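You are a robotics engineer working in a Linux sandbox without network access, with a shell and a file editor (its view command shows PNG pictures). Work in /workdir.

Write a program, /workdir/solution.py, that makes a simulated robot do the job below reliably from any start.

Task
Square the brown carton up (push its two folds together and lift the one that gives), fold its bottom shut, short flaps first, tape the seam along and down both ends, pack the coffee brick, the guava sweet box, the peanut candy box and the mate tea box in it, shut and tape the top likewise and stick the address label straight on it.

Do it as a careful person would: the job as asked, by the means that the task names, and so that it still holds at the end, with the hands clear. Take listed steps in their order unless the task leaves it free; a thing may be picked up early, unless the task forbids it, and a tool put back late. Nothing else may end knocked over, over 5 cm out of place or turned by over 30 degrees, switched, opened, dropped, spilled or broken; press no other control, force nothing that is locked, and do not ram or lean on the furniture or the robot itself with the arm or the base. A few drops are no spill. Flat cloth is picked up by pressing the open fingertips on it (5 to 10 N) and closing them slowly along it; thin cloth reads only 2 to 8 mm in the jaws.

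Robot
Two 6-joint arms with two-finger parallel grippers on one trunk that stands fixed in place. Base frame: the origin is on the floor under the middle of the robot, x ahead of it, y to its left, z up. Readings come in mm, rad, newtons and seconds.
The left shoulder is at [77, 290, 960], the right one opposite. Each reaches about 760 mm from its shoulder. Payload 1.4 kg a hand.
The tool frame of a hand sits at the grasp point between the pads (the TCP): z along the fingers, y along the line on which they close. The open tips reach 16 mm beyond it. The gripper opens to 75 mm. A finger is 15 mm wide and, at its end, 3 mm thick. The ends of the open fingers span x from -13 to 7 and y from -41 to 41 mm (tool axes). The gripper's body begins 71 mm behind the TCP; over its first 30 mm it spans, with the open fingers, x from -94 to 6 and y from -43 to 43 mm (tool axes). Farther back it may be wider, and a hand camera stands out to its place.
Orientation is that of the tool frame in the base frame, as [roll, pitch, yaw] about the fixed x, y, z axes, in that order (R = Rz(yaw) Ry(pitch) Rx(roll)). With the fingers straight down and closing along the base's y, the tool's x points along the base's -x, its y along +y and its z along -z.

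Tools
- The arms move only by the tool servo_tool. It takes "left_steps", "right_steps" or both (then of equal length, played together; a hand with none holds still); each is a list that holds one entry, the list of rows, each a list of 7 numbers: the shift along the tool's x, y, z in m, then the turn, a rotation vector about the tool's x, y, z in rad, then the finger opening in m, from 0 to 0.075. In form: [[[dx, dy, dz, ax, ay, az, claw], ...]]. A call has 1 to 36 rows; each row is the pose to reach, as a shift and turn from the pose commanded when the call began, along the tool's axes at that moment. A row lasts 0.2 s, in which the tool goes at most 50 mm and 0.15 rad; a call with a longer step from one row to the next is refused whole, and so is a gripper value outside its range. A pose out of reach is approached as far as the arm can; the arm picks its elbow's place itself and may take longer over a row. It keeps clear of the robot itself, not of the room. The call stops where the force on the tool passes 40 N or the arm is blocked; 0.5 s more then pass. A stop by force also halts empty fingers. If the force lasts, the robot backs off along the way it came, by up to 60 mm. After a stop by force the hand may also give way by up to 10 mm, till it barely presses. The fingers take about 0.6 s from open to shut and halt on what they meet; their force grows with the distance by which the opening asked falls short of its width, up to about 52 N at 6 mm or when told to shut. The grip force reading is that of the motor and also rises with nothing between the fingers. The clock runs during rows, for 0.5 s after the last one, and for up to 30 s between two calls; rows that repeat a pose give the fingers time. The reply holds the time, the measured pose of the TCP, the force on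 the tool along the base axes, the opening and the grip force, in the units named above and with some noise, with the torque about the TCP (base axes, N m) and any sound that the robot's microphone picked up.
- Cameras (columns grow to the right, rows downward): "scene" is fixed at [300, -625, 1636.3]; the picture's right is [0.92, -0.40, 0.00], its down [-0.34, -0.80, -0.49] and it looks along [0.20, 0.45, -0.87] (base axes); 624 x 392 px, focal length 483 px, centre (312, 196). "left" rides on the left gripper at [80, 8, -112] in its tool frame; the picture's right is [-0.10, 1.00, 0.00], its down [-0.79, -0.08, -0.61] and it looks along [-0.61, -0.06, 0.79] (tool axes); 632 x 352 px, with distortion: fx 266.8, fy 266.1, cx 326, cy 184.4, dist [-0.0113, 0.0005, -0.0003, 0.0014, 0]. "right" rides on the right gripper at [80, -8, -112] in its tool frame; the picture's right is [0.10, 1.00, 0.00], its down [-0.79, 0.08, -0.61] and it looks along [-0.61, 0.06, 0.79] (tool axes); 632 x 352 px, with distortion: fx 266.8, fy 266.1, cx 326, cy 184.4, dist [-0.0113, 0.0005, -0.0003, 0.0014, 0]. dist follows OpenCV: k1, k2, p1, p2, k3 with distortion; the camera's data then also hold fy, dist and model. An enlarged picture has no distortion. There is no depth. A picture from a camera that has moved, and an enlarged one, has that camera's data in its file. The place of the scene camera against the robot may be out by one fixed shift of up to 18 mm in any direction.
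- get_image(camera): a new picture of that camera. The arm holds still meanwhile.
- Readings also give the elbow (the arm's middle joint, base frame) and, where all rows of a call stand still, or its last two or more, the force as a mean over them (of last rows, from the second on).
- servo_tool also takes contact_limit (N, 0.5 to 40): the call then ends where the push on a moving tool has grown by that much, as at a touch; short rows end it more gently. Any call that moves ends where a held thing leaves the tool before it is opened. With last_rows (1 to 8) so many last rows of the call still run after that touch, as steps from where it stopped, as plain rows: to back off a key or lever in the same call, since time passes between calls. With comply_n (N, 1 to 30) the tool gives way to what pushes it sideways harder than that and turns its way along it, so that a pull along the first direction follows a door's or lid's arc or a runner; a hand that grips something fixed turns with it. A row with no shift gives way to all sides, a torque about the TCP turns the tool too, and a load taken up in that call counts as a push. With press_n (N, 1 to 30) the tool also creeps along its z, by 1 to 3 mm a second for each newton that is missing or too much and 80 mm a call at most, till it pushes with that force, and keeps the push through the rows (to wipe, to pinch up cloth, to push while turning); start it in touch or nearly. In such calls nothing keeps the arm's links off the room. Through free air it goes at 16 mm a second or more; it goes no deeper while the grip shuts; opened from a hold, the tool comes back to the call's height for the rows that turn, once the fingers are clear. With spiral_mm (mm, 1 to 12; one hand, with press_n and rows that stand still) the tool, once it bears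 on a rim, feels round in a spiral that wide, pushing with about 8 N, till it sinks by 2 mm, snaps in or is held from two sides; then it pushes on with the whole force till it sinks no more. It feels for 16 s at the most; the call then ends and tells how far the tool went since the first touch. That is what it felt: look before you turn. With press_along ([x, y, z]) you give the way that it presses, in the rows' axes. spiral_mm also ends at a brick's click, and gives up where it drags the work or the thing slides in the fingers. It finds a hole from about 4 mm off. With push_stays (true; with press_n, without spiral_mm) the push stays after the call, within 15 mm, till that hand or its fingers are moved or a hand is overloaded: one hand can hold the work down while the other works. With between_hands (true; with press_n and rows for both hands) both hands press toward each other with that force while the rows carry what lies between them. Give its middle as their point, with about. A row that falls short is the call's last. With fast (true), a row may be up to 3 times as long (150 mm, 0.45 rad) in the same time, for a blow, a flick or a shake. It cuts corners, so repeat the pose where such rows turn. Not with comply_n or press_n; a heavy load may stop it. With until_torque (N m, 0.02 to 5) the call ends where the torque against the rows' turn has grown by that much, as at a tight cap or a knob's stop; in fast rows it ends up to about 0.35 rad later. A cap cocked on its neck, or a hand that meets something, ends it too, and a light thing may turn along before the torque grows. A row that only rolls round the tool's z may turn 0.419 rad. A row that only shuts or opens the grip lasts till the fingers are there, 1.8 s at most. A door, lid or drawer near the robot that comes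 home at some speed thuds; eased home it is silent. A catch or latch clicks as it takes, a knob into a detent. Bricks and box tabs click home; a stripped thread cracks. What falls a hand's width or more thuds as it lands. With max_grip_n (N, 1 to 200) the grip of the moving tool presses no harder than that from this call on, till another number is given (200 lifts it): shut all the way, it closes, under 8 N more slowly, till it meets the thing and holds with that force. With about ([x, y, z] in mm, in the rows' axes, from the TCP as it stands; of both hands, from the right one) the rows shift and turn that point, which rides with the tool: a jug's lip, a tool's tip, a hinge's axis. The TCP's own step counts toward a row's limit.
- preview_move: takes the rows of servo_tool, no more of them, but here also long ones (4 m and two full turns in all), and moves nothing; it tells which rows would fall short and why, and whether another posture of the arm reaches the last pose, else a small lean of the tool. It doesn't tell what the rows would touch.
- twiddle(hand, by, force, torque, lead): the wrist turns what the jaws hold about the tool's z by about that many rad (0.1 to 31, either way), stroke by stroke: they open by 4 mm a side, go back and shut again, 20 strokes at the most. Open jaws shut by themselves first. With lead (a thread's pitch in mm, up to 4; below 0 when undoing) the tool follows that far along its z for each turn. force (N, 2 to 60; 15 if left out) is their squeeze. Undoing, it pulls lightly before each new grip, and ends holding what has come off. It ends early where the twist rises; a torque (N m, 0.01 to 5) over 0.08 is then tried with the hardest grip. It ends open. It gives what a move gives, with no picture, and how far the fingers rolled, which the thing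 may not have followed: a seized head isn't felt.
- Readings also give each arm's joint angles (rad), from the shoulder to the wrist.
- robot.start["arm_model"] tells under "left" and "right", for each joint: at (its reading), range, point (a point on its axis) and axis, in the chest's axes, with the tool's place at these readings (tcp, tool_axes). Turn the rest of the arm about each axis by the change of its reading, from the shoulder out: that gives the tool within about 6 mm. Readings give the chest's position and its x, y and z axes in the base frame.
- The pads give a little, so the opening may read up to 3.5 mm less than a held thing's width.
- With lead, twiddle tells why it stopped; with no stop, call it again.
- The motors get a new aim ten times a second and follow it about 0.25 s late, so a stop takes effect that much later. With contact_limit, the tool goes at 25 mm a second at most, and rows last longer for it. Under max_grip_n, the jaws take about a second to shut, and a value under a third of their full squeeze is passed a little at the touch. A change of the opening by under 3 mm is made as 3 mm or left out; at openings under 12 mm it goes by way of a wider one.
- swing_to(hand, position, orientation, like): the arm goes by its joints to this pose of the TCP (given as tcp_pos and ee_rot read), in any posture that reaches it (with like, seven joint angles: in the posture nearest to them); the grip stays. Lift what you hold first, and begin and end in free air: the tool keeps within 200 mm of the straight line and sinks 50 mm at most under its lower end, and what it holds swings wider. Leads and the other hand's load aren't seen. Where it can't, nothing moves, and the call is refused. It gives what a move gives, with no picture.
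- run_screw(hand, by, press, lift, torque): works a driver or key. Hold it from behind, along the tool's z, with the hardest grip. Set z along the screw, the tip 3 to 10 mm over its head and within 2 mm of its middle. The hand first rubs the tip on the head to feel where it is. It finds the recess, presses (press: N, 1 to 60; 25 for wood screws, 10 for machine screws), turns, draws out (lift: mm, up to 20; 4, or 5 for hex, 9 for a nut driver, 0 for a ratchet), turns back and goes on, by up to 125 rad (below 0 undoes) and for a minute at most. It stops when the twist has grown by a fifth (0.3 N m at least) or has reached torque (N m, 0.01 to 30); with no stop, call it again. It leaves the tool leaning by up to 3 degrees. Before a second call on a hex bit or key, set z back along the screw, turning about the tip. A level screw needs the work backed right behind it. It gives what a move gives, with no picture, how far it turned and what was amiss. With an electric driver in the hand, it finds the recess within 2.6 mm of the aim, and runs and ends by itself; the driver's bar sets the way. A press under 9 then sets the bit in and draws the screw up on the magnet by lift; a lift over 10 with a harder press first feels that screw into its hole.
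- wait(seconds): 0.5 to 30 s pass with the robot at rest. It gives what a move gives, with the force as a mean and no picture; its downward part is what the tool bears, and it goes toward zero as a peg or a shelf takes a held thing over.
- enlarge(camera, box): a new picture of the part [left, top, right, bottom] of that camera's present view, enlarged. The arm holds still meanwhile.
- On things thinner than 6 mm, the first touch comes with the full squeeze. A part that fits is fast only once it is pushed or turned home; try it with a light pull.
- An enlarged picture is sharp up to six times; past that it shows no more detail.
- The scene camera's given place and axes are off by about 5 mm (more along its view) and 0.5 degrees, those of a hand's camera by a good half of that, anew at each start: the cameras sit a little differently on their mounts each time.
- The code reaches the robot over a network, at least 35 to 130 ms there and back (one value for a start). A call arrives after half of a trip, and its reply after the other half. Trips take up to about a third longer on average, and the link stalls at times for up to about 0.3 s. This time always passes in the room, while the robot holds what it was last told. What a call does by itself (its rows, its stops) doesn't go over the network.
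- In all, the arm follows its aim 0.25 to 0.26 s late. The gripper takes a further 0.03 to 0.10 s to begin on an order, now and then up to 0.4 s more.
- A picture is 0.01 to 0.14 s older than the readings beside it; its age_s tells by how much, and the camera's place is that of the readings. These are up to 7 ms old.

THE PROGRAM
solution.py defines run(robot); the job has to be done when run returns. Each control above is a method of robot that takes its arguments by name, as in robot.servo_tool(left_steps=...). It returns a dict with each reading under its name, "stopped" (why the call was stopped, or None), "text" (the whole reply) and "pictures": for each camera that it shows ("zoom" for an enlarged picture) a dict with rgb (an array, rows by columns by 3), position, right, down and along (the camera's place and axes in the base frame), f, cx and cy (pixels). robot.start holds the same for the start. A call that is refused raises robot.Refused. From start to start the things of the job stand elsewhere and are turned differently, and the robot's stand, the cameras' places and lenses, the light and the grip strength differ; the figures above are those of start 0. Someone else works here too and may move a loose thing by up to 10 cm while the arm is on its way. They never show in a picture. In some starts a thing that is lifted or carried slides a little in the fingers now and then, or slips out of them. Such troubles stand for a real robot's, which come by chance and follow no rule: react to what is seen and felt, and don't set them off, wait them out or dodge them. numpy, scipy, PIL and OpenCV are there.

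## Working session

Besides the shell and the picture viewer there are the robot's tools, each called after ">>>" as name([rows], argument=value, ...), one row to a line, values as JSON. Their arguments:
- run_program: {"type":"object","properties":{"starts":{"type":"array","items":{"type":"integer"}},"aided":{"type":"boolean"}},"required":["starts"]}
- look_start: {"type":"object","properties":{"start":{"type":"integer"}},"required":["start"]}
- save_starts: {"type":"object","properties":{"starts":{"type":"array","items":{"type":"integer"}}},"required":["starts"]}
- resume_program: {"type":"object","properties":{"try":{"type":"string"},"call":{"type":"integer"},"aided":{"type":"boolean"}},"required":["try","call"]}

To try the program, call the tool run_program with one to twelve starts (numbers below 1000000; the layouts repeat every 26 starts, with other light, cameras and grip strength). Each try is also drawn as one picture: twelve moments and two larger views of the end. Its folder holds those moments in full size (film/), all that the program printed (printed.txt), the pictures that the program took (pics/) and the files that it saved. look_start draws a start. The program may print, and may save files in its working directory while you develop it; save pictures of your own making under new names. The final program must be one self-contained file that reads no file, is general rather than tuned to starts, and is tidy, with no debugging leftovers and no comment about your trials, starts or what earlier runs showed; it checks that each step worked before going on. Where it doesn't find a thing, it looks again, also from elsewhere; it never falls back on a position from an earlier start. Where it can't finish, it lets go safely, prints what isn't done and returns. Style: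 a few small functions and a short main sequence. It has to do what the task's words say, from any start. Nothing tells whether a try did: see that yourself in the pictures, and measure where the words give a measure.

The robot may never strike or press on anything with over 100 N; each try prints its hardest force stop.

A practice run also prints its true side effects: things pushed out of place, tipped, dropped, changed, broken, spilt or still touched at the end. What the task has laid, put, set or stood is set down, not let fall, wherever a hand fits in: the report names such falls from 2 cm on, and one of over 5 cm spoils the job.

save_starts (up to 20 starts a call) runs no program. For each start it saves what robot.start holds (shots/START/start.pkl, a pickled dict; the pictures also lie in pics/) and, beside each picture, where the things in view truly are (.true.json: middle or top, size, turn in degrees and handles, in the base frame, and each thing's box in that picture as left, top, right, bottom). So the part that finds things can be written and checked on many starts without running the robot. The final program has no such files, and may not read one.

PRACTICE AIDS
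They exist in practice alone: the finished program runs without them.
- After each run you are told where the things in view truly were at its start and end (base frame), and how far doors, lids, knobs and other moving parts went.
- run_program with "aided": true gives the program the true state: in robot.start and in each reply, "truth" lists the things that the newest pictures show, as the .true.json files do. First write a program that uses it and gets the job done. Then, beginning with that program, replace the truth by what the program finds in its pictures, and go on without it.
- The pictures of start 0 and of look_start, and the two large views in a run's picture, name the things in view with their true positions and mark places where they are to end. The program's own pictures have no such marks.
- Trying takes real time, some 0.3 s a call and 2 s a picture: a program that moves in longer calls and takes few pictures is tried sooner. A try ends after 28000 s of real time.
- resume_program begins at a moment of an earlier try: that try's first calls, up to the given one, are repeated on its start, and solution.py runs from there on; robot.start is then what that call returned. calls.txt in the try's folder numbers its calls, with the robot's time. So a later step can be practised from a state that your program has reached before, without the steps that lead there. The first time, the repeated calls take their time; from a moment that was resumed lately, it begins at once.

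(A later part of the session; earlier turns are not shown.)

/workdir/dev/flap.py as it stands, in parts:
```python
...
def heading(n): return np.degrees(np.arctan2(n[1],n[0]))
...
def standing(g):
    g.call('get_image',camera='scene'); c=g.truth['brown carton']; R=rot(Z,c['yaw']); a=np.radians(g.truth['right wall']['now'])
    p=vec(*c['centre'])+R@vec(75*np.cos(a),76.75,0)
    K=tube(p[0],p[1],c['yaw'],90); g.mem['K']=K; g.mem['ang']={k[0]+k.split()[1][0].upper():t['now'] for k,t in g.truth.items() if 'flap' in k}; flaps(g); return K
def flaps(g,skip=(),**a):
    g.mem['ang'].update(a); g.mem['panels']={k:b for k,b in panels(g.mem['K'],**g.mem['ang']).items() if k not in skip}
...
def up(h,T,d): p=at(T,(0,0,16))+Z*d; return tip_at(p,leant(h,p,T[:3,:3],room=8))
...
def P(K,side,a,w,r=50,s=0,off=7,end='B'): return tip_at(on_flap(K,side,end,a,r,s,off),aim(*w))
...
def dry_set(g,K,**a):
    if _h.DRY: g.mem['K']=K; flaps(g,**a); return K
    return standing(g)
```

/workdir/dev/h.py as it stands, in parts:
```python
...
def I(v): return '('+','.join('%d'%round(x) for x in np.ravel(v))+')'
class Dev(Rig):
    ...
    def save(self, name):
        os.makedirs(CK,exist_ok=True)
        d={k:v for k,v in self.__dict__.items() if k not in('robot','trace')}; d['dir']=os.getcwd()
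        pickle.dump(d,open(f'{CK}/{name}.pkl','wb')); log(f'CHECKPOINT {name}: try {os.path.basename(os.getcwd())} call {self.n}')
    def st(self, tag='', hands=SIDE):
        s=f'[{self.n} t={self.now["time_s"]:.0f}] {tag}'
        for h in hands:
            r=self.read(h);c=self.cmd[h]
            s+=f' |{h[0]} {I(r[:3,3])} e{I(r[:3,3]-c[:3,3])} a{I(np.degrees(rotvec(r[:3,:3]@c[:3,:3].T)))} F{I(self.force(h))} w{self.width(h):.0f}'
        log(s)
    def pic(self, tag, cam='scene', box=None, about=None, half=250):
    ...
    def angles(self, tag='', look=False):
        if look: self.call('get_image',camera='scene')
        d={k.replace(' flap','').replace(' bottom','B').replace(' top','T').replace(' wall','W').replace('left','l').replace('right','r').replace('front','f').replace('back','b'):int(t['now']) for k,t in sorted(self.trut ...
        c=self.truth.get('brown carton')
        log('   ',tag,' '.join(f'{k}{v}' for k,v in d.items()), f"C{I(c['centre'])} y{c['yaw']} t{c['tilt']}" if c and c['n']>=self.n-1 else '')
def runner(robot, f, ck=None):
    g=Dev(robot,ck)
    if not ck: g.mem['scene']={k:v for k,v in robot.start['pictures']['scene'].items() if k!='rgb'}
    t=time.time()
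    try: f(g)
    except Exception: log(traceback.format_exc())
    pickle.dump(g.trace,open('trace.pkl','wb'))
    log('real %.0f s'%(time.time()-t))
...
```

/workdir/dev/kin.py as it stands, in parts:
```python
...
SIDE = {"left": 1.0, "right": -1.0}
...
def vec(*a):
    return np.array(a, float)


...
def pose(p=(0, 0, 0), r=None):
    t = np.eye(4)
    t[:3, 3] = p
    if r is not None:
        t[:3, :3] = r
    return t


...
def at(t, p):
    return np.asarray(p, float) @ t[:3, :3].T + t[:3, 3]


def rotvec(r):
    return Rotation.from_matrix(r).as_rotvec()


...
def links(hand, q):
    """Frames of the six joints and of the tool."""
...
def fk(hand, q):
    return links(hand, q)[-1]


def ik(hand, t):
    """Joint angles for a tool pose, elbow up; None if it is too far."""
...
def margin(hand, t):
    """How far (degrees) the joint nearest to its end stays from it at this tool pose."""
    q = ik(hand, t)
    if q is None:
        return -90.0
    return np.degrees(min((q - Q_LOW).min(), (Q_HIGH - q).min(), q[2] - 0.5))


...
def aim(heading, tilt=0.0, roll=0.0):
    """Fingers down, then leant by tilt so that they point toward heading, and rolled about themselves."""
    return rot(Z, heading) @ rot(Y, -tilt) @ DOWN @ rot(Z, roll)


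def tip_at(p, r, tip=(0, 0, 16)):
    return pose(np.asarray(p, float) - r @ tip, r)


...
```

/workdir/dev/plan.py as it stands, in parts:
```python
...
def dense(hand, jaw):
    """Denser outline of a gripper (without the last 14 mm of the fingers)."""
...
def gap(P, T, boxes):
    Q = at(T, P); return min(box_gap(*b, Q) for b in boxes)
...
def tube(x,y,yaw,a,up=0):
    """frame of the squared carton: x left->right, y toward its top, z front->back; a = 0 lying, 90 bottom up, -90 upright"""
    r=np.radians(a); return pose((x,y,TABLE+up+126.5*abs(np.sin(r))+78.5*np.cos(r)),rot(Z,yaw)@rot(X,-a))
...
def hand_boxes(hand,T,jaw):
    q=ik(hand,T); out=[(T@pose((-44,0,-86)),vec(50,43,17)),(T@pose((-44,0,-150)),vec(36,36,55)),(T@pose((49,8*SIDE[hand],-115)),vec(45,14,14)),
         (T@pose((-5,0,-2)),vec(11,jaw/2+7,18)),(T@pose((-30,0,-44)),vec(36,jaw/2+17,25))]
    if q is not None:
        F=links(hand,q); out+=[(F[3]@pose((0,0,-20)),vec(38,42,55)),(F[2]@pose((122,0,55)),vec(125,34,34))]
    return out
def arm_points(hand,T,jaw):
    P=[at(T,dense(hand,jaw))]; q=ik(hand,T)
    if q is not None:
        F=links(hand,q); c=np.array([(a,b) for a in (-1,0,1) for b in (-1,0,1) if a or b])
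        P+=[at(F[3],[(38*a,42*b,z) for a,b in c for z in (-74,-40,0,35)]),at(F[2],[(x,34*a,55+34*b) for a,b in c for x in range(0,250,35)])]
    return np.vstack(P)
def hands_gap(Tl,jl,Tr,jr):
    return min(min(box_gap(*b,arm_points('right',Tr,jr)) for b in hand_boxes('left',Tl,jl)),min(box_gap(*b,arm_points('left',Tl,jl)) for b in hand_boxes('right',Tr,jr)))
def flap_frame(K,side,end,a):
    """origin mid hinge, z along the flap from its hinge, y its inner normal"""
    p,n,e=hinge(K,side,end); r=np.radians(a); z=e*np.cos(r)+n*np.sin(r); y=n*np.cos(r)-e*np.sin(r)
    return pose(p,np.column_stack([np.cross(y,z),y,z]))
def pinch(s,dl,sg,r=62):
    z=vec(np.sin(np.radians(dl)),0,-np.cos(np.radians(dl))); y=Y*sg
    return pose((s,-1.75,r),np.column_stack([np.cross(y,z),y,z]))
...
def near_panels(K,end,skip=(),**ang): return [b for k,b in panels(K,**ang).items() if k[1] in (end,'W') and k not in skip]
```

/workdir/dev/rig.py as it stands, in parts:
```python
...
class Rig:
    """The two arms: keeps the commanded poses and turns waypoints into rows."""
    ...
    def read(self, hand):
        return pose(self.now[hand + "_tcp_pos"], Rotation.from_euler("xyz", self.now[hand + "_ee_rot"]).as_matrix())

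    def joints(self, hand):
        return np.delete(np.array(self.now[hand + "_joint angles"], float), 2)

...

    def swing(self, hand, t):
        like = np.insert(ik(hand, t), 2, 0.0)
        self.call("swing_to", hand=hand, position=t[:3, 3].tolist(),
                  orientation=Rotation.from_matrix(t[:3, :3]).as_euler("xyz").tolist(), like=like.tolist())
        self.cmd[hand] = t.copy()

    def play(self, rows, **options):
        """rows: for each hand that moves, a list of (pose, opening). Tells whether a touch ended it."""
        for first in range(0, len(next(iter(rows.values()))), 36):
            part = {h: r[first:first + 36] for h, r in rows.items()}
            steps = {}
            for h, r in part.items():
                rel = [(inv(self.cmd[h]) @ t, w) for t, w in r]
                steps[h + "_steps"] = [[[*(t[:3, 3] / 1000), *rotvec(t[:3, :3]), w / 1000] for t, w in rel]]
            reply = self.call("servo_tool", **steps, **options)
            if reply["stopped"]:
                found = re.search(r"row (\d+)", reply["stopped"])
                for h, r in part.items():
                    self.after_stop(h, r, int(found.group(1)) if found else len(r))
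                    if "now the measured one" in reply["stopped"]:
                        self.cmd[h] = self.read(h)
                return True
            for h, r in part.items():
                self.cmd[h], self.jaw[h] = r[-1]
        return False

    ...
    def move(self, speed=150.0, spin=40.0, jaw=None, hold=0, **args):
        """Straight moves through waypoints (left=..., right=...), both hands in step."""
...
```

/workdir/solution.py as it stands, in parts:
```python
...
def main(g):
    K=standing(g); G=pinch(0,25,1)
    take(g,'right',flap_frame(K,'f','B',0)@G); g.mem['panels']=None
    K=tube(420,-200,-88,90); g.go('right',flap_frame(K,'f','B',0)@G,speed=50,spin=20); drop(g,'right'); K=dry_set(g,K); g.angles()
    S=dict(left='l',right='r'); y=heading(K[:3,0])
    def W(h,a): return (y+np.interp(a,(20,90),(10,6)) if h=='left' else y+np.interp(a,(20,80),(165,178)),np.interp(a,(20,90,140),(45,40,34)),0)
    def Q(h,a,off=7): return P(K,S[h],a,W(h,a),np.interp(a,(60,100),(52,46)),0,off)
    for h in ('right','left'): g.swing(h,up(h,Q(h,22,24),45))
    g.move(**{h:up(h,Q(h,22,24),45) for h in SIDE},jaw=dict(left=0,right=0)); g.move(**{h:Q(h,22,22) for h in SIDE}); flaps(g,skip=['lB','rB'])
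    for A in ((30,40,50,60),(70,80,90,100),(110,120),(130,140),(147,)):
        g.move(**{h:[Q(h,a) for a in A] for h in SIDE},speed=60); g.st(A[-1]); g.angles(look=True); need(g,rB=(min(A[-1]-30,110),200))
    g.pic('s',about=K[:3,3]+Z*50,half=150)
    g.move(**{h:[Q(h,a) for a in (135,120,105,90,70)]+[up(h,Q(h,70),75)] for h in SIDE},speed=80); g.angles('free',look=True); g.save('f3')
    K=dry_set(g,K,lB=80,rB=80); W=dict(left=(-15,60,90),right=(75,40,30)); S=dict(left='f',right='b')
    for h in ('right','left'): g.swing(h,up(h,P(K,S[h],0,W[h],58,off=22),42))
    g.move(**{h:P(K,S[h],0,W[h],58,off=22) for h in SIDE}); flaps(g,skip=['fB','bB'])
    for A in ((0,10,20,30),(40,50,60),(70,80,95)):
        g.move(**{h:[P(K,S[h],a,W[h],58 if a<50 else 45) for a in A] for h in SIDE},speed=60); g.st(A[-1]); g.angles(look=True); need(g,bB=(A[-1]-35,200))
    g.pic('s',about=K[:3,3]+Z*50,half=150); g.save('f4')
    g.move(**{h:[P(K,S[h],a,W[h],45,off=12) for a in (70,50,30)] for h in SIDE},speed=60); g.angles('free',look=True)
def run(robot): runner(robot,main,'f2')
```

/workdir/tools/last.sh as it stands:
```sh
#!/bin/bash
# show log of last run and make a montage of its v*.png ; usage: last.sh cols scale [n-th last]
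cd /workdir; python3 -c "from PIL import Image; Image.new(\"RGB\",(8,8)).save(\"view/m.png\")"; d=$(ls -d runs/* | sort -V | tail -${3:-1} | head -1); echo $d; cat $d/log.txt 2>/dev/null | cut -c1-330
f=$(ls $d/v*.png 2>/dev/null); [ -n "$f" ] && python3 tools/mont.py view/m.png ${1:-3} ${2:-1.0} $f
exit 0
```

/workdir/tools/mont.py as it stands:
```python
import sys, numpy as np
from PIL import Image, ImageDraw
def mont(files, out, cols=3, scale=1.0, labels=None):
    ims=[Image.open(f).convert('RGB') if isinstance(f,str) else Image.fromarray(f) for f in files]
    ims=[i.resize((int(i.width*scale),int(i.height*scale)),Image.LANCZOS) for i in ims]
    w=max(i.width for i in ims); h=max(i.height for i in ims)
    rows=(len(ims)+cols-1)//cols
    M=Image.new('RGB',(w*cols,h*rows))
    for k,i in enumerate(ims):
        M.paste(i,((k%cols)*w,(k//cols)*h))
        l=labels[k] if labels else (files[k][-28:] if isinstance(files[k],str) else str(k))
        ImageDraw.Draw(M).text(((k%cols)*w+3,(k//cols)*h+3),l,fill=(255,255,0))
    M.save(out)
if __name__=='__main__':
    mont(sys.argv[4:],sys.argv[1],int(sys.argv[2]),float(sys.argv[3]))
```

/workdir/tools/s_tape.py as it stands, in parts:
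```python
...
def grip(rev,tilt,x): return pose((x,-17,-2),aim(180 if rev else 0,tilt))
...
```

```bash
cd /workdir && tools/last.sh 2 0.8
```

```text
runs/049_start17
    took bB-1 bW96 fB-1 fT1 lB21 lW83 rB22 rW83 C(391,-229,867) y-53.0 t88
     bB-1 bW96 fB-1 fT0 lB21 lW83 rB22 rW83 C(351,-203,866) y-93.0 t90
[144 t=153] 60 |l (430,-145,964) e(1,1,6) a(-1,0,0) F(-3,6,4) w0 |r (423,-286,960) e(1,-1,3) a(0,0,-1) F(-1,-2,4) w0
     bB-2 bW95 fB-2 lB46 lT0 lW84 rB46 rT0 rW84 C(352,-205,866) y-94.0 t90
[146 t=155] 100 |l (432,-158,935) e(3,-6,10) a(-2,-1,0) F(-4,3,3) w0 |r (423,-272,931) e(0,7,6) a(2,0,0) F(1,0,5) w0
     bB-1 bW92 fB-1 lB87 lT0 lW87 rB87 rT0 rW87 C(353,-207,866) y-95.0 t90
[148 t=156] 120 |l (432,-159,922) e(3,-10,13) a(-3,-1,0) F(-2,1,4) w0 |r (422,-274,915) e(-1,8,5) a(3,0,0) F(0,1,4) w0
     bB-1 bW92 fB-1 lB102 lT0 lW87 rB108 rT0 rW87 C(353,-207,866) y-95.0 t90
[150 t=157] 140 |l (430,-152,903) e(0,-10,7) a(-3,0,0) F(2,-3,3) w0 |r (422,-279,902) e(-1,10,5) a(3,0,0) F(1,2,3) w0
     bB-1 bW92 fB-1 lB129 lT0 lW87 rB127 rT0 rW87 C(353,-207,866) y-95.0 t90
[152 t=158] 147 |l (430,-148,896) e(0,-10,4) a(-3,0,0) F(3,-6,2) w0 |r (423,-284,898) e(0,10,6) a(3,0,0) F(0,3,4) w0
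     bB-1 bW92 fB-1 lB137 lT0 lW87 rB132 rT0 rW87 C(352,-207,866) y-95.0 t90
    free bB-1 bW92 fB-1 lB71 lT0 lW87 rB70 rT0 rW87 C(353,-206,866) y-95.0 t90
CHECKPOINT f3: try 049_start17 call 156
Traceback (most recent call last):
  File "/workdir/dev/h.py", line 91, in runner
    try: f(g)
         ~^^^
  File "solution.py", line 17, in main
    for h in ('right','left'): g.swing(h,up(h,P(K,S[h],0,W[h],58,off=22),42))
                               ~~~~~~~^^^^^^^^^^^^^^^^^^^^^^^^^^^^^^^^^^^^^^^
  File "/workdir/dev/rig.py", line 34, in swing
    self.call("swing_to", hand=hand, position=t[:3, 3].tolist(),
    ~~~~~~~~~^^^^^^^^^^^^^^^^^^^^^^^^^^^^^^^^^^^^^^^^^^^^^^^^^^^
  File "/workdir/dev/h.py", line 42, in call
    r=super().call(name,**args); self.take(r)
  File "/workdir/dev/rig.py", line 15, in call
    reply = getattr(self.robot, name)(**args)
Refused: it found no way there; nothing moved

real 32 s
```

View /workdir/view/m.png

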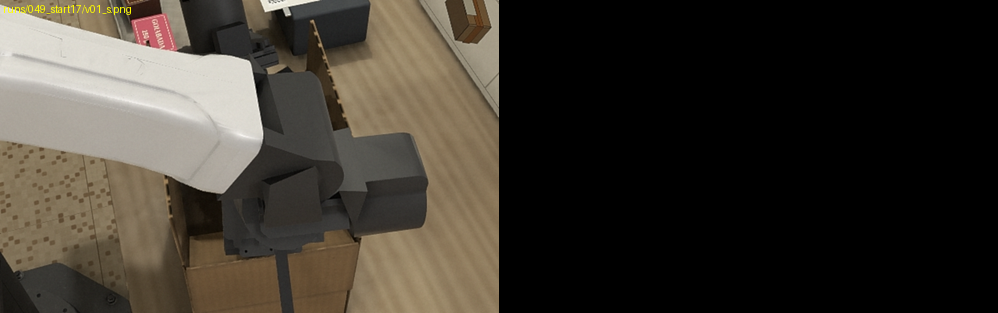

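```bash
cd /workdir
python3 - <<'E'
s=open('/workdir/dev/rig.py').read()
a=s.index("    def swing(self"); b=s.index("    def play(self")
s=s[:a]+'''    def swing(self, hand, t, jaw=None):
        """Goes to a pose by the straight way of the joints."""
        a, b = ik(hand, self.cmd[hand]), ik(hand, t)
        way = [fk(hand, a + s * (b - a)) for s in np.linspace(0, 1, 41)]
        need = max(max(np.linalg.norm(q[:3, 3] - p[:3, 3]) / 42, np.linalg.norm(rotvec(p[:3, :3].T @ q[:3, :3])) / 0.14)
                   for p, q in zip(way, way[1:]))
        n = int(np.ceil(40 * need)) + 1
        jaw = self.jaw[hand] if jaw is None else jaw
        return self.play({hand: [(fk(hand, a + (i + 1) / n * (b - a)), jaw) for i in range(n)]})

'''+s[b:]
open('/workdir/dev/rig.py','w').write(s)
s=open('solution.py').read()
a=s.index("    K=standing(g); G=pinch"); b=s.index("    K=dry_set(g,K,lB=80")
s=s[:a]+"    K=standing(g)\n"+s[b:].replace("K=dry_set(g,K,lB=80,rB=80); ","").replace("main,'f2'","main,'f3'").replace("for h in ('right','left'): g.swing(h,up(h,P(K,S[h],0,W[h],58,off=22),42))","for h in ('left','right'): g.swing(h,up(h,P(K,S[h],0,W[h],58,off=22),42))")
s=s.replace("    K=standing(g)\n","    K=standing(g); g.move(**{h:up(h,g.cmd[h],35) for h in SIDE})\n")
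open('solution.py','w').write(s)
E
python3 tools/dry.py 17 f3
```

```text
!! near 161 right bB 4
!! near 166 left rB 1
!! near 166 right rB -1
!! near 169 left rB 2
!! near 169 right rB 5
dry ok, sim time 13
```

>>> resume_program(try="049_start17", call=156, aided=true)

```text
start 17: the program ran to its end; ended at 171 s after 10 calls; force stops 0; side effects: wj carton front bottom is still touched; picture: runs/050_start17/film.png
truly, at the start (base frame, mm): brown carton middle [487.0, -77.0, 742.0], turned -91.0 degrees; coffee brick middle [372.0, 210.0, 764.0], turned -85.0 degrees; brown carton inside top [442.0, -76.0, 818.0], turned -91.0 degrees; guava sweet box middle [378.0, 110.0, 761.0], turned -90.0 degrees; peanut candy box middle [458.0, 214.0, 763.0], turned -88.0 degrees; mate tea box middle [464.0, 115.0, 764.0], turned -84.0 degrees; address label middle [576.0, 105.0, 815.0], turned -91.0 degrees; pantry tray middle [418.0, 162.0, 746.0], turned -87.0 degrees; brown carton left bottom flap middle [403.0, -50.0, 748.0], turned to 0.0 degrees (shut 90.0, open 0.0); brown carton front bottom flap middle [398.0, -75.0, 742.0], turned to 0.0 degrees (shut 90.0, open 0.0); label feeder middle [609.0, 105.0, 777.0], turned -91.0 degrees; brown carton left wall middle [487.0, -52.0, 748.0], turned to 2.0 degrees (shut 90.0, open 0.0); brown carton back bottom flap middle [395.0, -225.0, 751.0], turned to 0.0 degrees (shut 90.0, open 0.0); brown carton right bottom flap middle [398.0, -250.0, 744.0], turned to -0.0 degrees (shut 90.0, open 0.0); brown carton left top flap middle [572.0, -54.0, 748.0], turned to 0.0 degrees (shut 90.0, open 0.0); brown carton back wall middle [484.0, -227.0, 751.0], turned to 178.0 degrees (shut 90.0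, open 0.0)
truly, at the end (base frame, mm): brown carton middle [380.0, -205.0, 875.0], turned -97.0 degrees; coffee brick middle [372.0, 210.0, 764.0], turned -85.0 degrees; guava sweet box middle [378.0, 110.0, 761.0], turned -90.0 degrees; peanut candy box middle [458.0, 214.0, 763.0], turned -88.0 degrees; mate tea box middle [464.0, 115.0, 764.0], turned -84.0 degrees; address label middle [576.0, 105.0, 815.0], turned -91.0 degrees; brown carton front bottom flap middle [386.0, -206.0, 964.0], turned to 0.5 degrees (shut 90.0, open 0.0); brown carton right bottom flap middle [453.0, -284.0, 930.0], turned to 70.3 degrees (shut 90.0, open 0.0); brown carton left bottom flap middle [466.0, -153.0, 929.0], turned to 71.8 degrees (shut 90.0, open 0.0); brown carton right wall middle [444.0, -319.0, 871.0], turned to 87.4 degrees (shut 90.0, open 0.0); brown carton left wall middle [468.0, -116.0, 871.0], turned to 87.4 degrees (shut 90.0, open 0.0); brown carton back bottom flap middle [538.0, -231.0, 955.0], turned to -1.4 degrees (shut 90.0, open 0.0); brown carton front top flap middle [375.0, -205.0, 786.0], turned to 0.3 degrees (shut 90.0, open 0.0); brown carton back wall middle [532.0, -230.0, 866.0], turned to 92.6 degrees (shut 90.0, open 0.0); brown carton right top flap middle [439.0, -318.0, 786.0], turned to 0.0 degrees (shut 90.0, open 0.0); brown carton left top flap middle [463.0, -116.0, 786.0], turned to 0.0 degrees (shut 90.0, open 0.0)
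truly, parts that move: brown carton left bottom flap turns from 90 (shut) to 0 (open) degrees: 0 at the start, 0 to 137 on the way, 71.8 at the end; brown carton front bottom flap turns from 90 (shut) to 0 (open) degrees: 0 at the start, -3.6 to 0.5 on the way, 0.5 at the end; brown carton left wall turns from 90 (shut) to 0 (open) degrees: 2 at the start, 2 to 87.4 on the way, 87.4 at the end; brown carton back bottom flap turns from 90 (shut) to 0 (open) degrees: 0 at the start, -2.3 to 0 on the way, -1.4 at the end; brown carton right bottom flap turns from 90 (shut) to 0 (open) degrees: -0 at the start, -0 to 132 on the way, 70.3 at the end; brown carton left top flap turns from 90 (shut) to 0 (open) degrees: 0 at the start, 0 to 0 on the way, 0 at the end; brown carton back wall turns from 90 (shut) to 0 (open) degrees: 178 at the start, 92.6 to 178 on the way, 92.6 at the end; brown carton right wall turns from 90 (shut) to 0 (open) degrees: 84.7 at the start, 83.4 to 87.4 on the way, 87.4 at the end
```

```bash
cd /workdir && tools/last.sh 2 0.8
```

```text
runs/050_start17
  # 160 right hand out of reach, approached as far as the arm can: row 1 (row 1: the arm would meet the other arm; short by 11.0 mm and 0.07 rad)
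  # 161 right hand out of reach, approached as far as the arm can: row 1 (row 1: the arm would meet the other arm; short by 13.0 mm and 0.035 rad)
[162 t=169] 30 |l (362,-204,1001) e(-2,3,22) a(0,0,1) F(-1,4,0) w0 |r (394,-297,1024) e(-84,-66,41) a(-5,-31,28) F(2,-1,2) w0
     bB-1 bT0 bW92 fB0 fT0 lB71 lT0 lW87 rB70 rT0 rW87 C(371,-205,867) y-96.0 t90
[164 t=170] 60 |l (375,-206,976) e(-1,3,23) a(0,0,1) F(-1,3,0) w0 |r (397,-301,998) e(-69,-71,40) a(-5,-31,28) F(0,-1,1) w0
     bB-1 bT0 bW92 fB0 fT0 lB71 lT0 lW87 rB70 rT0 rW87 
Traceback (most recent call last):
  File "/workdir/dev/h.py", line 91, in runner
    try: f(g)
         ~^^^
  File "solution.py", line 9, in main
    g.move(**{h:[P(K,S[h],a,W[h],58 if a<50 else 45) for a in A] for h in SIDE},speed=60); g.st(A[-1]); g.angles(look=True); need(g,bB=(A[-1]-35,200))
                                                                                                                             ~~~~^^^^^^^^^^^^^^^^^^^^^
  File "/workdir/dev/flap.py", line 29, in need
    if not lo<=v<=hi: g.pic('fail',about=g.mem['K'][:3,3]+Z*50,half=170); raise SystemError(f'{k}={v}')
                                                                          ^^^^^^^^^^^^^^^^^^^^^^^^^^^^^
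SystemError: bB=-1.4

real 11 s
```

View /workdir/view/m.png

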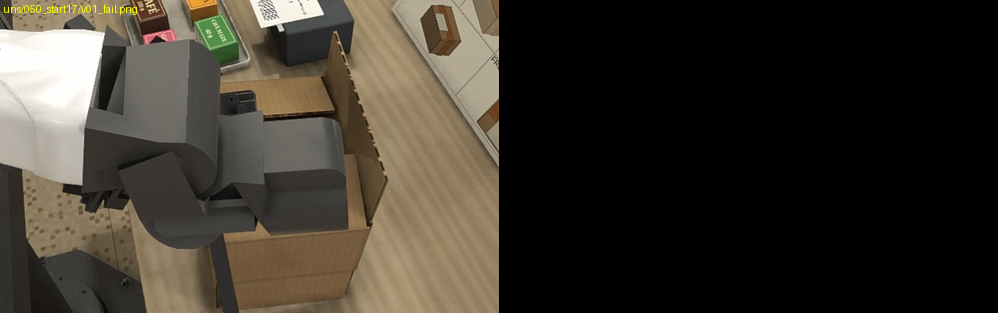

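```bash
cd /workdir && cat > /tmp/s.py <<'E'
import sys,pickle; sys.path.insert(0,'/workdir/dev')
from flap import *
tr=pickle.load(open('runs/050_start17/trace.pkl','rb'))
for t in tr:
    if t['n'] in (160,161,162):
        n=t['now']; print(t['n'])
        T={}
        for h in SIDE:
            q=np.delete(np.array(n[h+'_joint angles']),2); F=links(h,q); T[h]=F[-1]
            print(h,I(np.degrees(q)),'elbow',I(F[2][:3,3]),'w1',I(F[3][:3,3]),'w2',I(F[4][:3,3]),'tcp',I(F[6][:3,3]),'cam',I(at(F[6],(80,0,-112))),'body',I(at(F[6],(-94,0,-85))))
        print(hands_gap(T['left'],0,T['right'],0))
E
python3 /tmp/s.py; python3 tools/mont.py view/m.png 2 1.0 $(ls runs/050_start17/film/* | sed -n '2p;12p')
```

```text
160
left (78,51,43,48,138,-45) elbow (107,79,1125) w1 (159,-164,1167) w2 (168,-209,1109) tcp (316,-207,1021) cam (247,-103,1078) body (221,-277,1068)
right (-11,8,83,78,45,-94) elbow (117,-311,1221) w1 (359,-358,1274) w2 (372,-361,1202) tcp (418,-282,1056) cam (394,-416,1080) body (390,-270,1178)
91.14795573104288
161
left (78,51,43,48,140,-45) elbow (107,79,1125) w1 (159,-165,1167) w2 (168,-209,1109) tcp (318,-205,1025) cam (246,-102,1080) body (223,-276,1069)
right (-11,9,82,78,45,-93) elbow (120,-311,1221) w1 (362,-357,1275) w2 (376,-360,1203) tcp (422,-282,1057) cam (397,-415,1081) body (395,-269,1180)
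90.78315903286027
162
left (78,51,49,43,140,-45) elbow (107,80,1127) w1 (159,-166,1144) w2 (169,-210,1085) tcp (318,-203,1001) cam (246,-102,1059) body (223,-276,1043)
right (-10,10,82,77,45,-92) elbow (126,-312,1220) w1 (369,-355,1271) w2 (383,-357,1198) tcp (427,-278,1052) cam (402,-412,1076) body (402,-267,1176)
103.73481918120342
```

View /workdir/view/m.png

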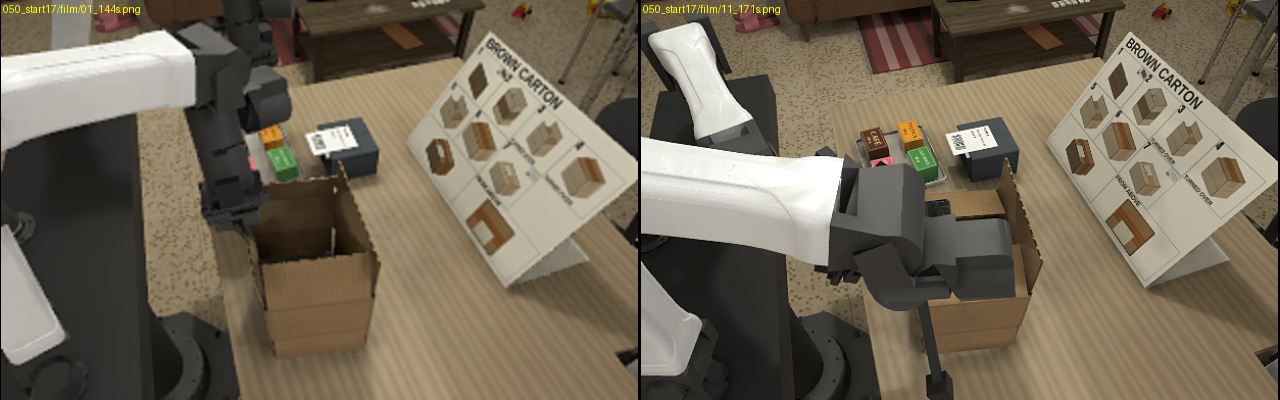

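```bash
cd /workdir && python3 - <<'E'
s=open('/workdir/dev/plan.py').read()
s=s.replace("(F[2]@pose((122,0,55)),vec(125,34,34))]","(F[2]@pose((122,0,55)),vec(125,34,34)),(F[1]@pose((0,0,132)),vec(55,55,165))]")
s=s.replace("for x in range(0,250,35)])]","for x in range(0,250,35)]),at(F[1],[(55*a,55*b,z) for a,b in c for z in range(0,300,40)])]")
open('/workdir/dev/plan.py','w').write(s)
E
python3 tools/dry.py 17 f3; sed -i "s/left=(-15,60,90)/left=(-45,58,90)/" solution.py; echo; python3 tools/dry.py 17 f3;  sed -i "s/left=(-45,58,90)/left=(-55,62,60)/" solution.py; echo; python3 tools/dry.py 17 f3
```

```text
!! hands 159 11
!! hands 160 -26
!! near 161 right bB 4
!! hands 161 -27
!! hands 162 -12
!! hands 164 -5
!! near 166 left rB 1
!! near 166 right rB -1
!! hands 166 5
!! near 169 left rB 2
!! near 169 right rB 5
!! hands 169 -5
dry ok, sim time 13

!! near 161 right bB 4
!! hands 161 11
!! hands 162 10
!! near 166 left lB -2
!! near 166 right rB -1
!! near 169 left lB 1
!! near 169 right rB 5
dry ok, sim time 13

!! near 161 right bB 4
!! near 166 left lB -1
!! near 166 right rB -1
!! near 169 left lB -1
!! near 169 right rB 5
dry ok, sim time 12
```

>>> resume_program(try="049_start17", call=156, aided=true)

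```text
start 17: the program ran to its end; ended at 171 s after 10 calls; force stops 0; side effects: wj carton front bottom is still touched; wj carton back bottom is still touched; picture: runs/051_start17/film.png
truly, at the start (base frame, mm): brown carton middle [487.0, -77.0, 742.0], turned -91.0 degrees; coffee brick middle [372.0, 210.0, 764.0], turned -85.0 degrees; brown carton inside top [442.0, -76.0, 818.0], turned -91.0 degrees; guava sweet box middle [378.0, 110.0, 761.0], turned -90.0 degrees; peanut candy box middle [458.0, 214.0, 763.0], turned -88.0 degrees; mate tea box middle [464.0, 115.0, 764.0], turned -84.0 degrees; address label middle [576.0, 105.0, 815.0], turned -91.0 degrees; pantry tray middle [418.0, 162.0, 746.0], turned -87.0 degrees; brown carton left bottom flap middle [403.0, -50.0, 748.0], turned to 0.0 degrees (shut 90.0, open 0.0); brown carton front bottom flap middle [398.0, -75.0, 742.0], turned to 0.0 degrees (shut 90.0, open 0.0); label feeder middle [609.0, 105.0, 777.0], turned -91.0 degrees; brown carton left wall middle [487.0, -52.0, 748.0], turned to 2.0 degrees (shut 90.0, open 0.0); brown carton back bottom flap middle [395.0, -225.0, 751.0], turned to 0.0 degrees (shut 90.0, open 0.0); brown carton right bottom flap middle [398.0, -250.0, 744.0], turned to -0.0 degrees (shut 90.0, open 0.0); brown carton left top flap middle [572.0, -54.0, 748.0], turned to 0.0 degrees (shut 90.0, open 0.0); brown carton back wall middle [484.0, -227.0, 751.0], turned to 178.0 degrees (shut 90.0, open 0.0)
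truly, at the end (base frame, mm): brown carton middle [365.0, -209.0, 866.0], turned -99.0 degrees; coffee brick middle [372.0, 210.0, 764.0], turned -85.0 degrees; brown carton inside top [441.0, -221.0, 910.0], turned -99.0 degrees; peanut candy box middle [458.0, 214.0, 763.0], turned -88.0 degrees; address label middle [576.0, 105.0, 815.0], turned -91.0 degrees; brown carton front bottom flap middle [370.0, -210.0, 954.0], turned to 7.8 degrees (shut 90.0, open 0.0); brown carton back bottom flap middle [512.0, -232.0, 954.0], turned to 8.5 degrees (shut 90.0, open 0.0); brown carton right bottom flap middle [431.0, -286.0, 925.0], turned to 70.5 degrees (shut 90.0, open 0.0); brown carton left bottom flap middle [451.0, -156.0, 924.0], turned to 71.9 degrees (shut 90.0, open 0.0); brown carton back wall middle [517.0, -233.0, 865.0], turned to 90.0 degrees (shut 90.0, open 0.0); brown carton right wall middle [425.0, -322.0, 865.0], turned to 90.0 degrees (shut 90.0, open 0.0); brown carton left wall middle [457.0, -120.0, 865.0], turned to 90.0 degrees (shut 90.0, open 0.0); brown carton front top flap middle [359.0, -208.0, 777.0], turned to -9.5 degrees (shut 90.0, open 0.0); brown carton back top flap middle [509.0, -232.0, 777.0], turned to 11.2 degrees (shut 90.0, open 0.0); brown carton right top flap middle [425.0, -322.0, 781.0], turned to 0.0 degrees (shut 90.0, open 0.0); brown carton left top flap middle [457.0, -120.0, 781.0], turned to 0.0 degrees (shut 90.0, open 0.0)
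truly, parts that move: brown carton left bottom flap turns from 90 (shut) to 0 (open) degrees: 0 at the start, 0 to 71.9 on the way, 71.9 at the end; brown carton front bottom flap turns from 90 (shut) to 0 (open) degrees: 0 at the start, -1.5 to 7.8 on the way, 7.8 at the end; brown carton left wall turns from 90 (shut) to 0 (open) degrees: 2 at the start, 2 to 90 on the way, 90 at the end; brown carton back bottom flap turns from 90 (shut) to 0 (open) degrees: 0 at the start, -1.5 to 8.5 on the way, 8.5 at the end; brown carton right bottom flap turns from 90 (shut) to 0 (open) degrees: -0 at the start, -0 to 70.5 on the way, 70.5 at the end; brown carton left top flap turns from 90 (shut) to 0 (open) degrees: 0 at the start, 0 to 0 on the way, 0 at the end; brown carton back wall turns from 90 (shut) to 0 (open) degrees: 178 at the start, 90 to 178 on the way, 90 at the end; brown carton right wall turns from 90 (shut) to 0 (open) degrees: 87.4 at the start, 87.4 to 90 on the way, 90 at the end
```

```bash
cd /workdir && tools/last.sh 2 0.8
```

```text
runs/051_start17
[162 t=170] 30 |l (354,-205,976) e(-15,-5,-3) a(-1,3,-2) F(-10,8,3) w0 |r (507,-235,986) e(28,-4,3) a(-1,-8,1) F(10,-3,4) w0
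     bB8 bT2 bW90 fB7 fT-2 lB71 lT0 lW90 rB70 rT0 rW90 C(353,-207,866) y-99.0 t90
[164 t=171] 60 |l (364,-212,958) e(-18,-11,5) a(-2,3,-4) F(-12,3,6) w0 |r (517,-235,980) e(51,-6,22) a(-1,-15,1) F(9,-7,20) w0
     bB8 bT11 bW90 fB7 fT-9 lB71 lT0 lW90 rB70 rT0 rW90 C(365,-209,866) y-99.0 t90
Traceback (most recent call last):
  File "/workdir/dev/h.py", line 91, in runner
    try: f(g)
         ~^^^
  File "solution.py", line 9, in main
    g.move(**{h:[P(K,S[h],a,W[h],58 if a<50 else 45) for a in A] for h in SIDE},speed=60); g.st(A[-1]); g.angles(look=True); need(g,bB=(A[-1]-35,200))
                                                                                                                             ~~~~^^^^^^^^^^^^^^^^^^^^^
  File "/workdir/dev/flap.py", line 29, in need
    if not lo<=v<=hi: g.pic('fail',about=g.mem['K'][:3,3]+Z*50,half=170); raise SystemError(f'{k}={v}')
                                                                          ^^^^^^^^^^^^^^^^^^^^^^^^^^^^^
SystemError: bB=8.5

real 12 s
```

View /workdir/view/m.png

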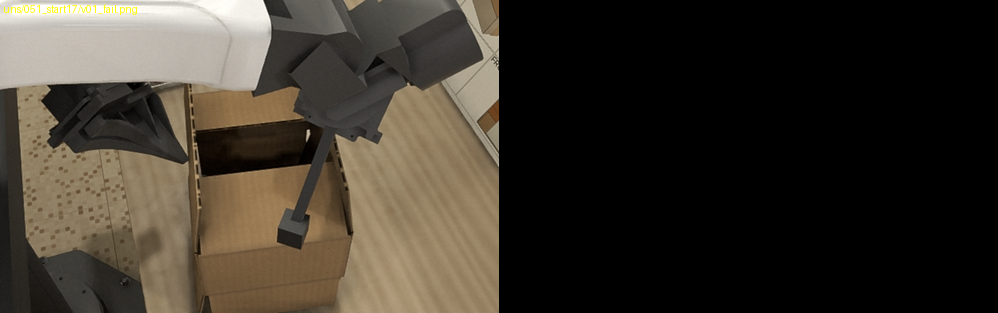

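```bash
cd /workdir
cat > /tmp/s.py <<'E'
import sys,pickle; sys.path.insert(0,'/workdir/dev')
from flap import *
for cx,yaw in ((430,-95),(430,-88),(430,-75),(430,-60)):
  K=tube(cx,-210,yaw,90)
  palm=tip_at(at(K,(-42,-50.5,-20)),aim(yaw+180,45,180),(-5,0,16)); print(cx,yaw,'palm',round(margin('right',palm)),round(margin('right',pose(Z*90)@palm)),round(gap(dense('right',0),palm,near_panels(K,'B',lB=95,rB=95,bB=40))))
  for side in 'bf':
    k=1 if side=='b' else -1
    for dl in (60,75,90):
      s=f'  {side} {dl}: '
      for sg in (-k,):
        for a in (0,25,45,60,80):
            T=flap_frame(K,side,'B',a)@pinch(k*88,-k*dl,sg,r=56)
            s+=' %d/%d/%d'%(margin('left',T),gap(dense('left',4),T,near_panels(K,'B',lB=88,rB=88,skip=[side+'B'],bB=39)),hands_gap(T,4,palm,0))
      print(s)
E
python3 /tmp/s.py
```

```text
430 -95 palm 26 20 -2
  b 60:  -90/49/87 47/42/68 56/13/52 47/3/42 25/0/34
  b 75:  27/49/89 35/42/70 41/30/52 42/18/40 23/0/37
  b 90:  22/49/91 24/41/72 25/28/54 26/16/41 22/0/37
  f 60:  45/49/55 30/42/45 0/24/33 -90/0/27 -90/0/26
  f 75:  36/49/61 25/42/46 18/28/36 14/13/30 10/0/28
  f 90:  30/49/61 28/41/45 26/28/35 25/16/32 24/0/32
430 -88 palm 31 12 -2
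  b 60:  18/49/87 56/42/68 60/13/52 48/3/42 23/0/34
  b 75:  34/49/89 43/42/70 50/30/52 38/18/40 20/0/37
  b 90:  30/49/91 32/41/72 30/28/54 25/16/41 18/0/37
  f 60:  53/49/55 36/42/45 23/24/33 15/0/27 5/0/26
  f 75:  45/49/61 34/42/46 26/28/36 21/13/30 17/0/28
  f 90:  28/49/61 30/41/45 29/28/35 27/16/32 24/0/32
430 -75 palm 15 -4 -2
  b 60:  47/49/87 67/42/68 64/13/52 47/3/42 22/0/34
  b 75:  48/49/89 58/42/70 45/30/52 33/18/40 16/0/37
  b 90:  36/49/91 31/41/72 25/28/54 19/16/41 12/0/37
  f 60:  69/49/55 49/42/45 35/24/33 26/0/27 18/0/26
  f 75:  56/49/61 52/42/46 42/28/36 37/13/30 29/0/28
  f 90:  26/49/61 26/41/45 24/28/35 21/16/32 17/0/32
430 -60 palm -1 -20 -2
  b 60:  64/49/87 72/42/68 65/13/52 50/3/42 27/0/34
  b 75:  60/49/89 53/42/70 43/30/52 32/18/40 17/0/37
  b 90:  29/49/91 26/41/72 21/28/54 17/16/41 10/0/37
  f 60:  72/49/55 68/42/45 53/24/33 44/0/27 34/0/26
  f 75:  57/49/61 53/42/46 45/28/36 35/13/30 21/0/28
  f 90:  27/49/61 25/41/45 21/28/35 17/16/32 11/0/32
```

```bash
cd /workdir && cat > solution.py <<'E'
import sys; sys.path.insert(0,'/workdir/dev')
from flap import *
def side(K,s,a,out=0):
    k=1 if s=='b' else -1; return flap_frame(K,s,'B',a)@pinch(k*(86+out),-k*75,-k,r=56+out*.25)
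def main(g):
    K=standing(g); y=heading(K[:3,0])
    palm=tip_at(at(K,(-44,-49,-18)),aim(y+180,45,180),(-5,0,16))
    g.swing('left',pose(Z*30)@side(K,'b',0,55),jaw=36); g.go('left',side(K,'b',0,45)); g.go('left',side(K,'b',0),speed=60); g.grip('left',0); g.angles('took',look=True)
    g.swing('right',pose(Z*95)@palm); flaps(g,skip=['lB','rB','bB']); g.go('right',palm,speed=60); g.st('palm'); g.angles(look=True); need(g,lB=(84,130),rB=(84,130))
    g.go('left',[side(K,'b',a) for a in range(0,41,10)],spin=30); g.st(40); g.angles(look=True); need(g,bB=(28,60)); g.pic('s',about=K[:3,3]+Z*50,half=150)
    g.go('right',pose(Z*100)@palm,speed=80); g.go('right',up('right',pose(K[:3,0]*120+Z*100)@palm,0))
    g.go('left',[side(K,'b',a) for a in range(50,81,10)],spin=30); g.st(80,['left']); g.angles(look=True)
    g.go('left',[side(K,'b',a) for a in (70,60,50,40)],spin=35); g.grip('left',25); g.go('left',side(K,'b',40,45)); g.angles('free',look=True)
    K=dry_set(g,K,bB=40,lB=87,rB=87)
    g.swing('left',side(K,'f',0,45),jaw=36); g.go('left',side(K,'f',0),speed=60); g.grip('left',0); flaps(g,skip=['fB'])
    for A in (range(10,41,10),range(50,81,10)): g.go('left',[side(K,'f',a) for a in A],spin=30); g.st(A[-1],['left']); g.angles(look=True); need(g,fB=(A[-1]-15,99))
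    g.go('left',[side(K,'f',a) for a in (70,60,50,40)],spin=35); g.grip('left',25); g.go('left',side(K,'f',40,45)); g.angles('free',look=True); g.pic('s',about=K[:3,3]+Z*50,half=150); g.save('f4')
def run(robot): runner(robot,main,'f3')
E
python3 tools/dry.py 17 f3
```

```text
!! near 161 left bB 0
!! near 171 left lW 5
!! near 179 left fB 0
!! near 182 left lB 3 lW 5
dry ok, sim time 38
```

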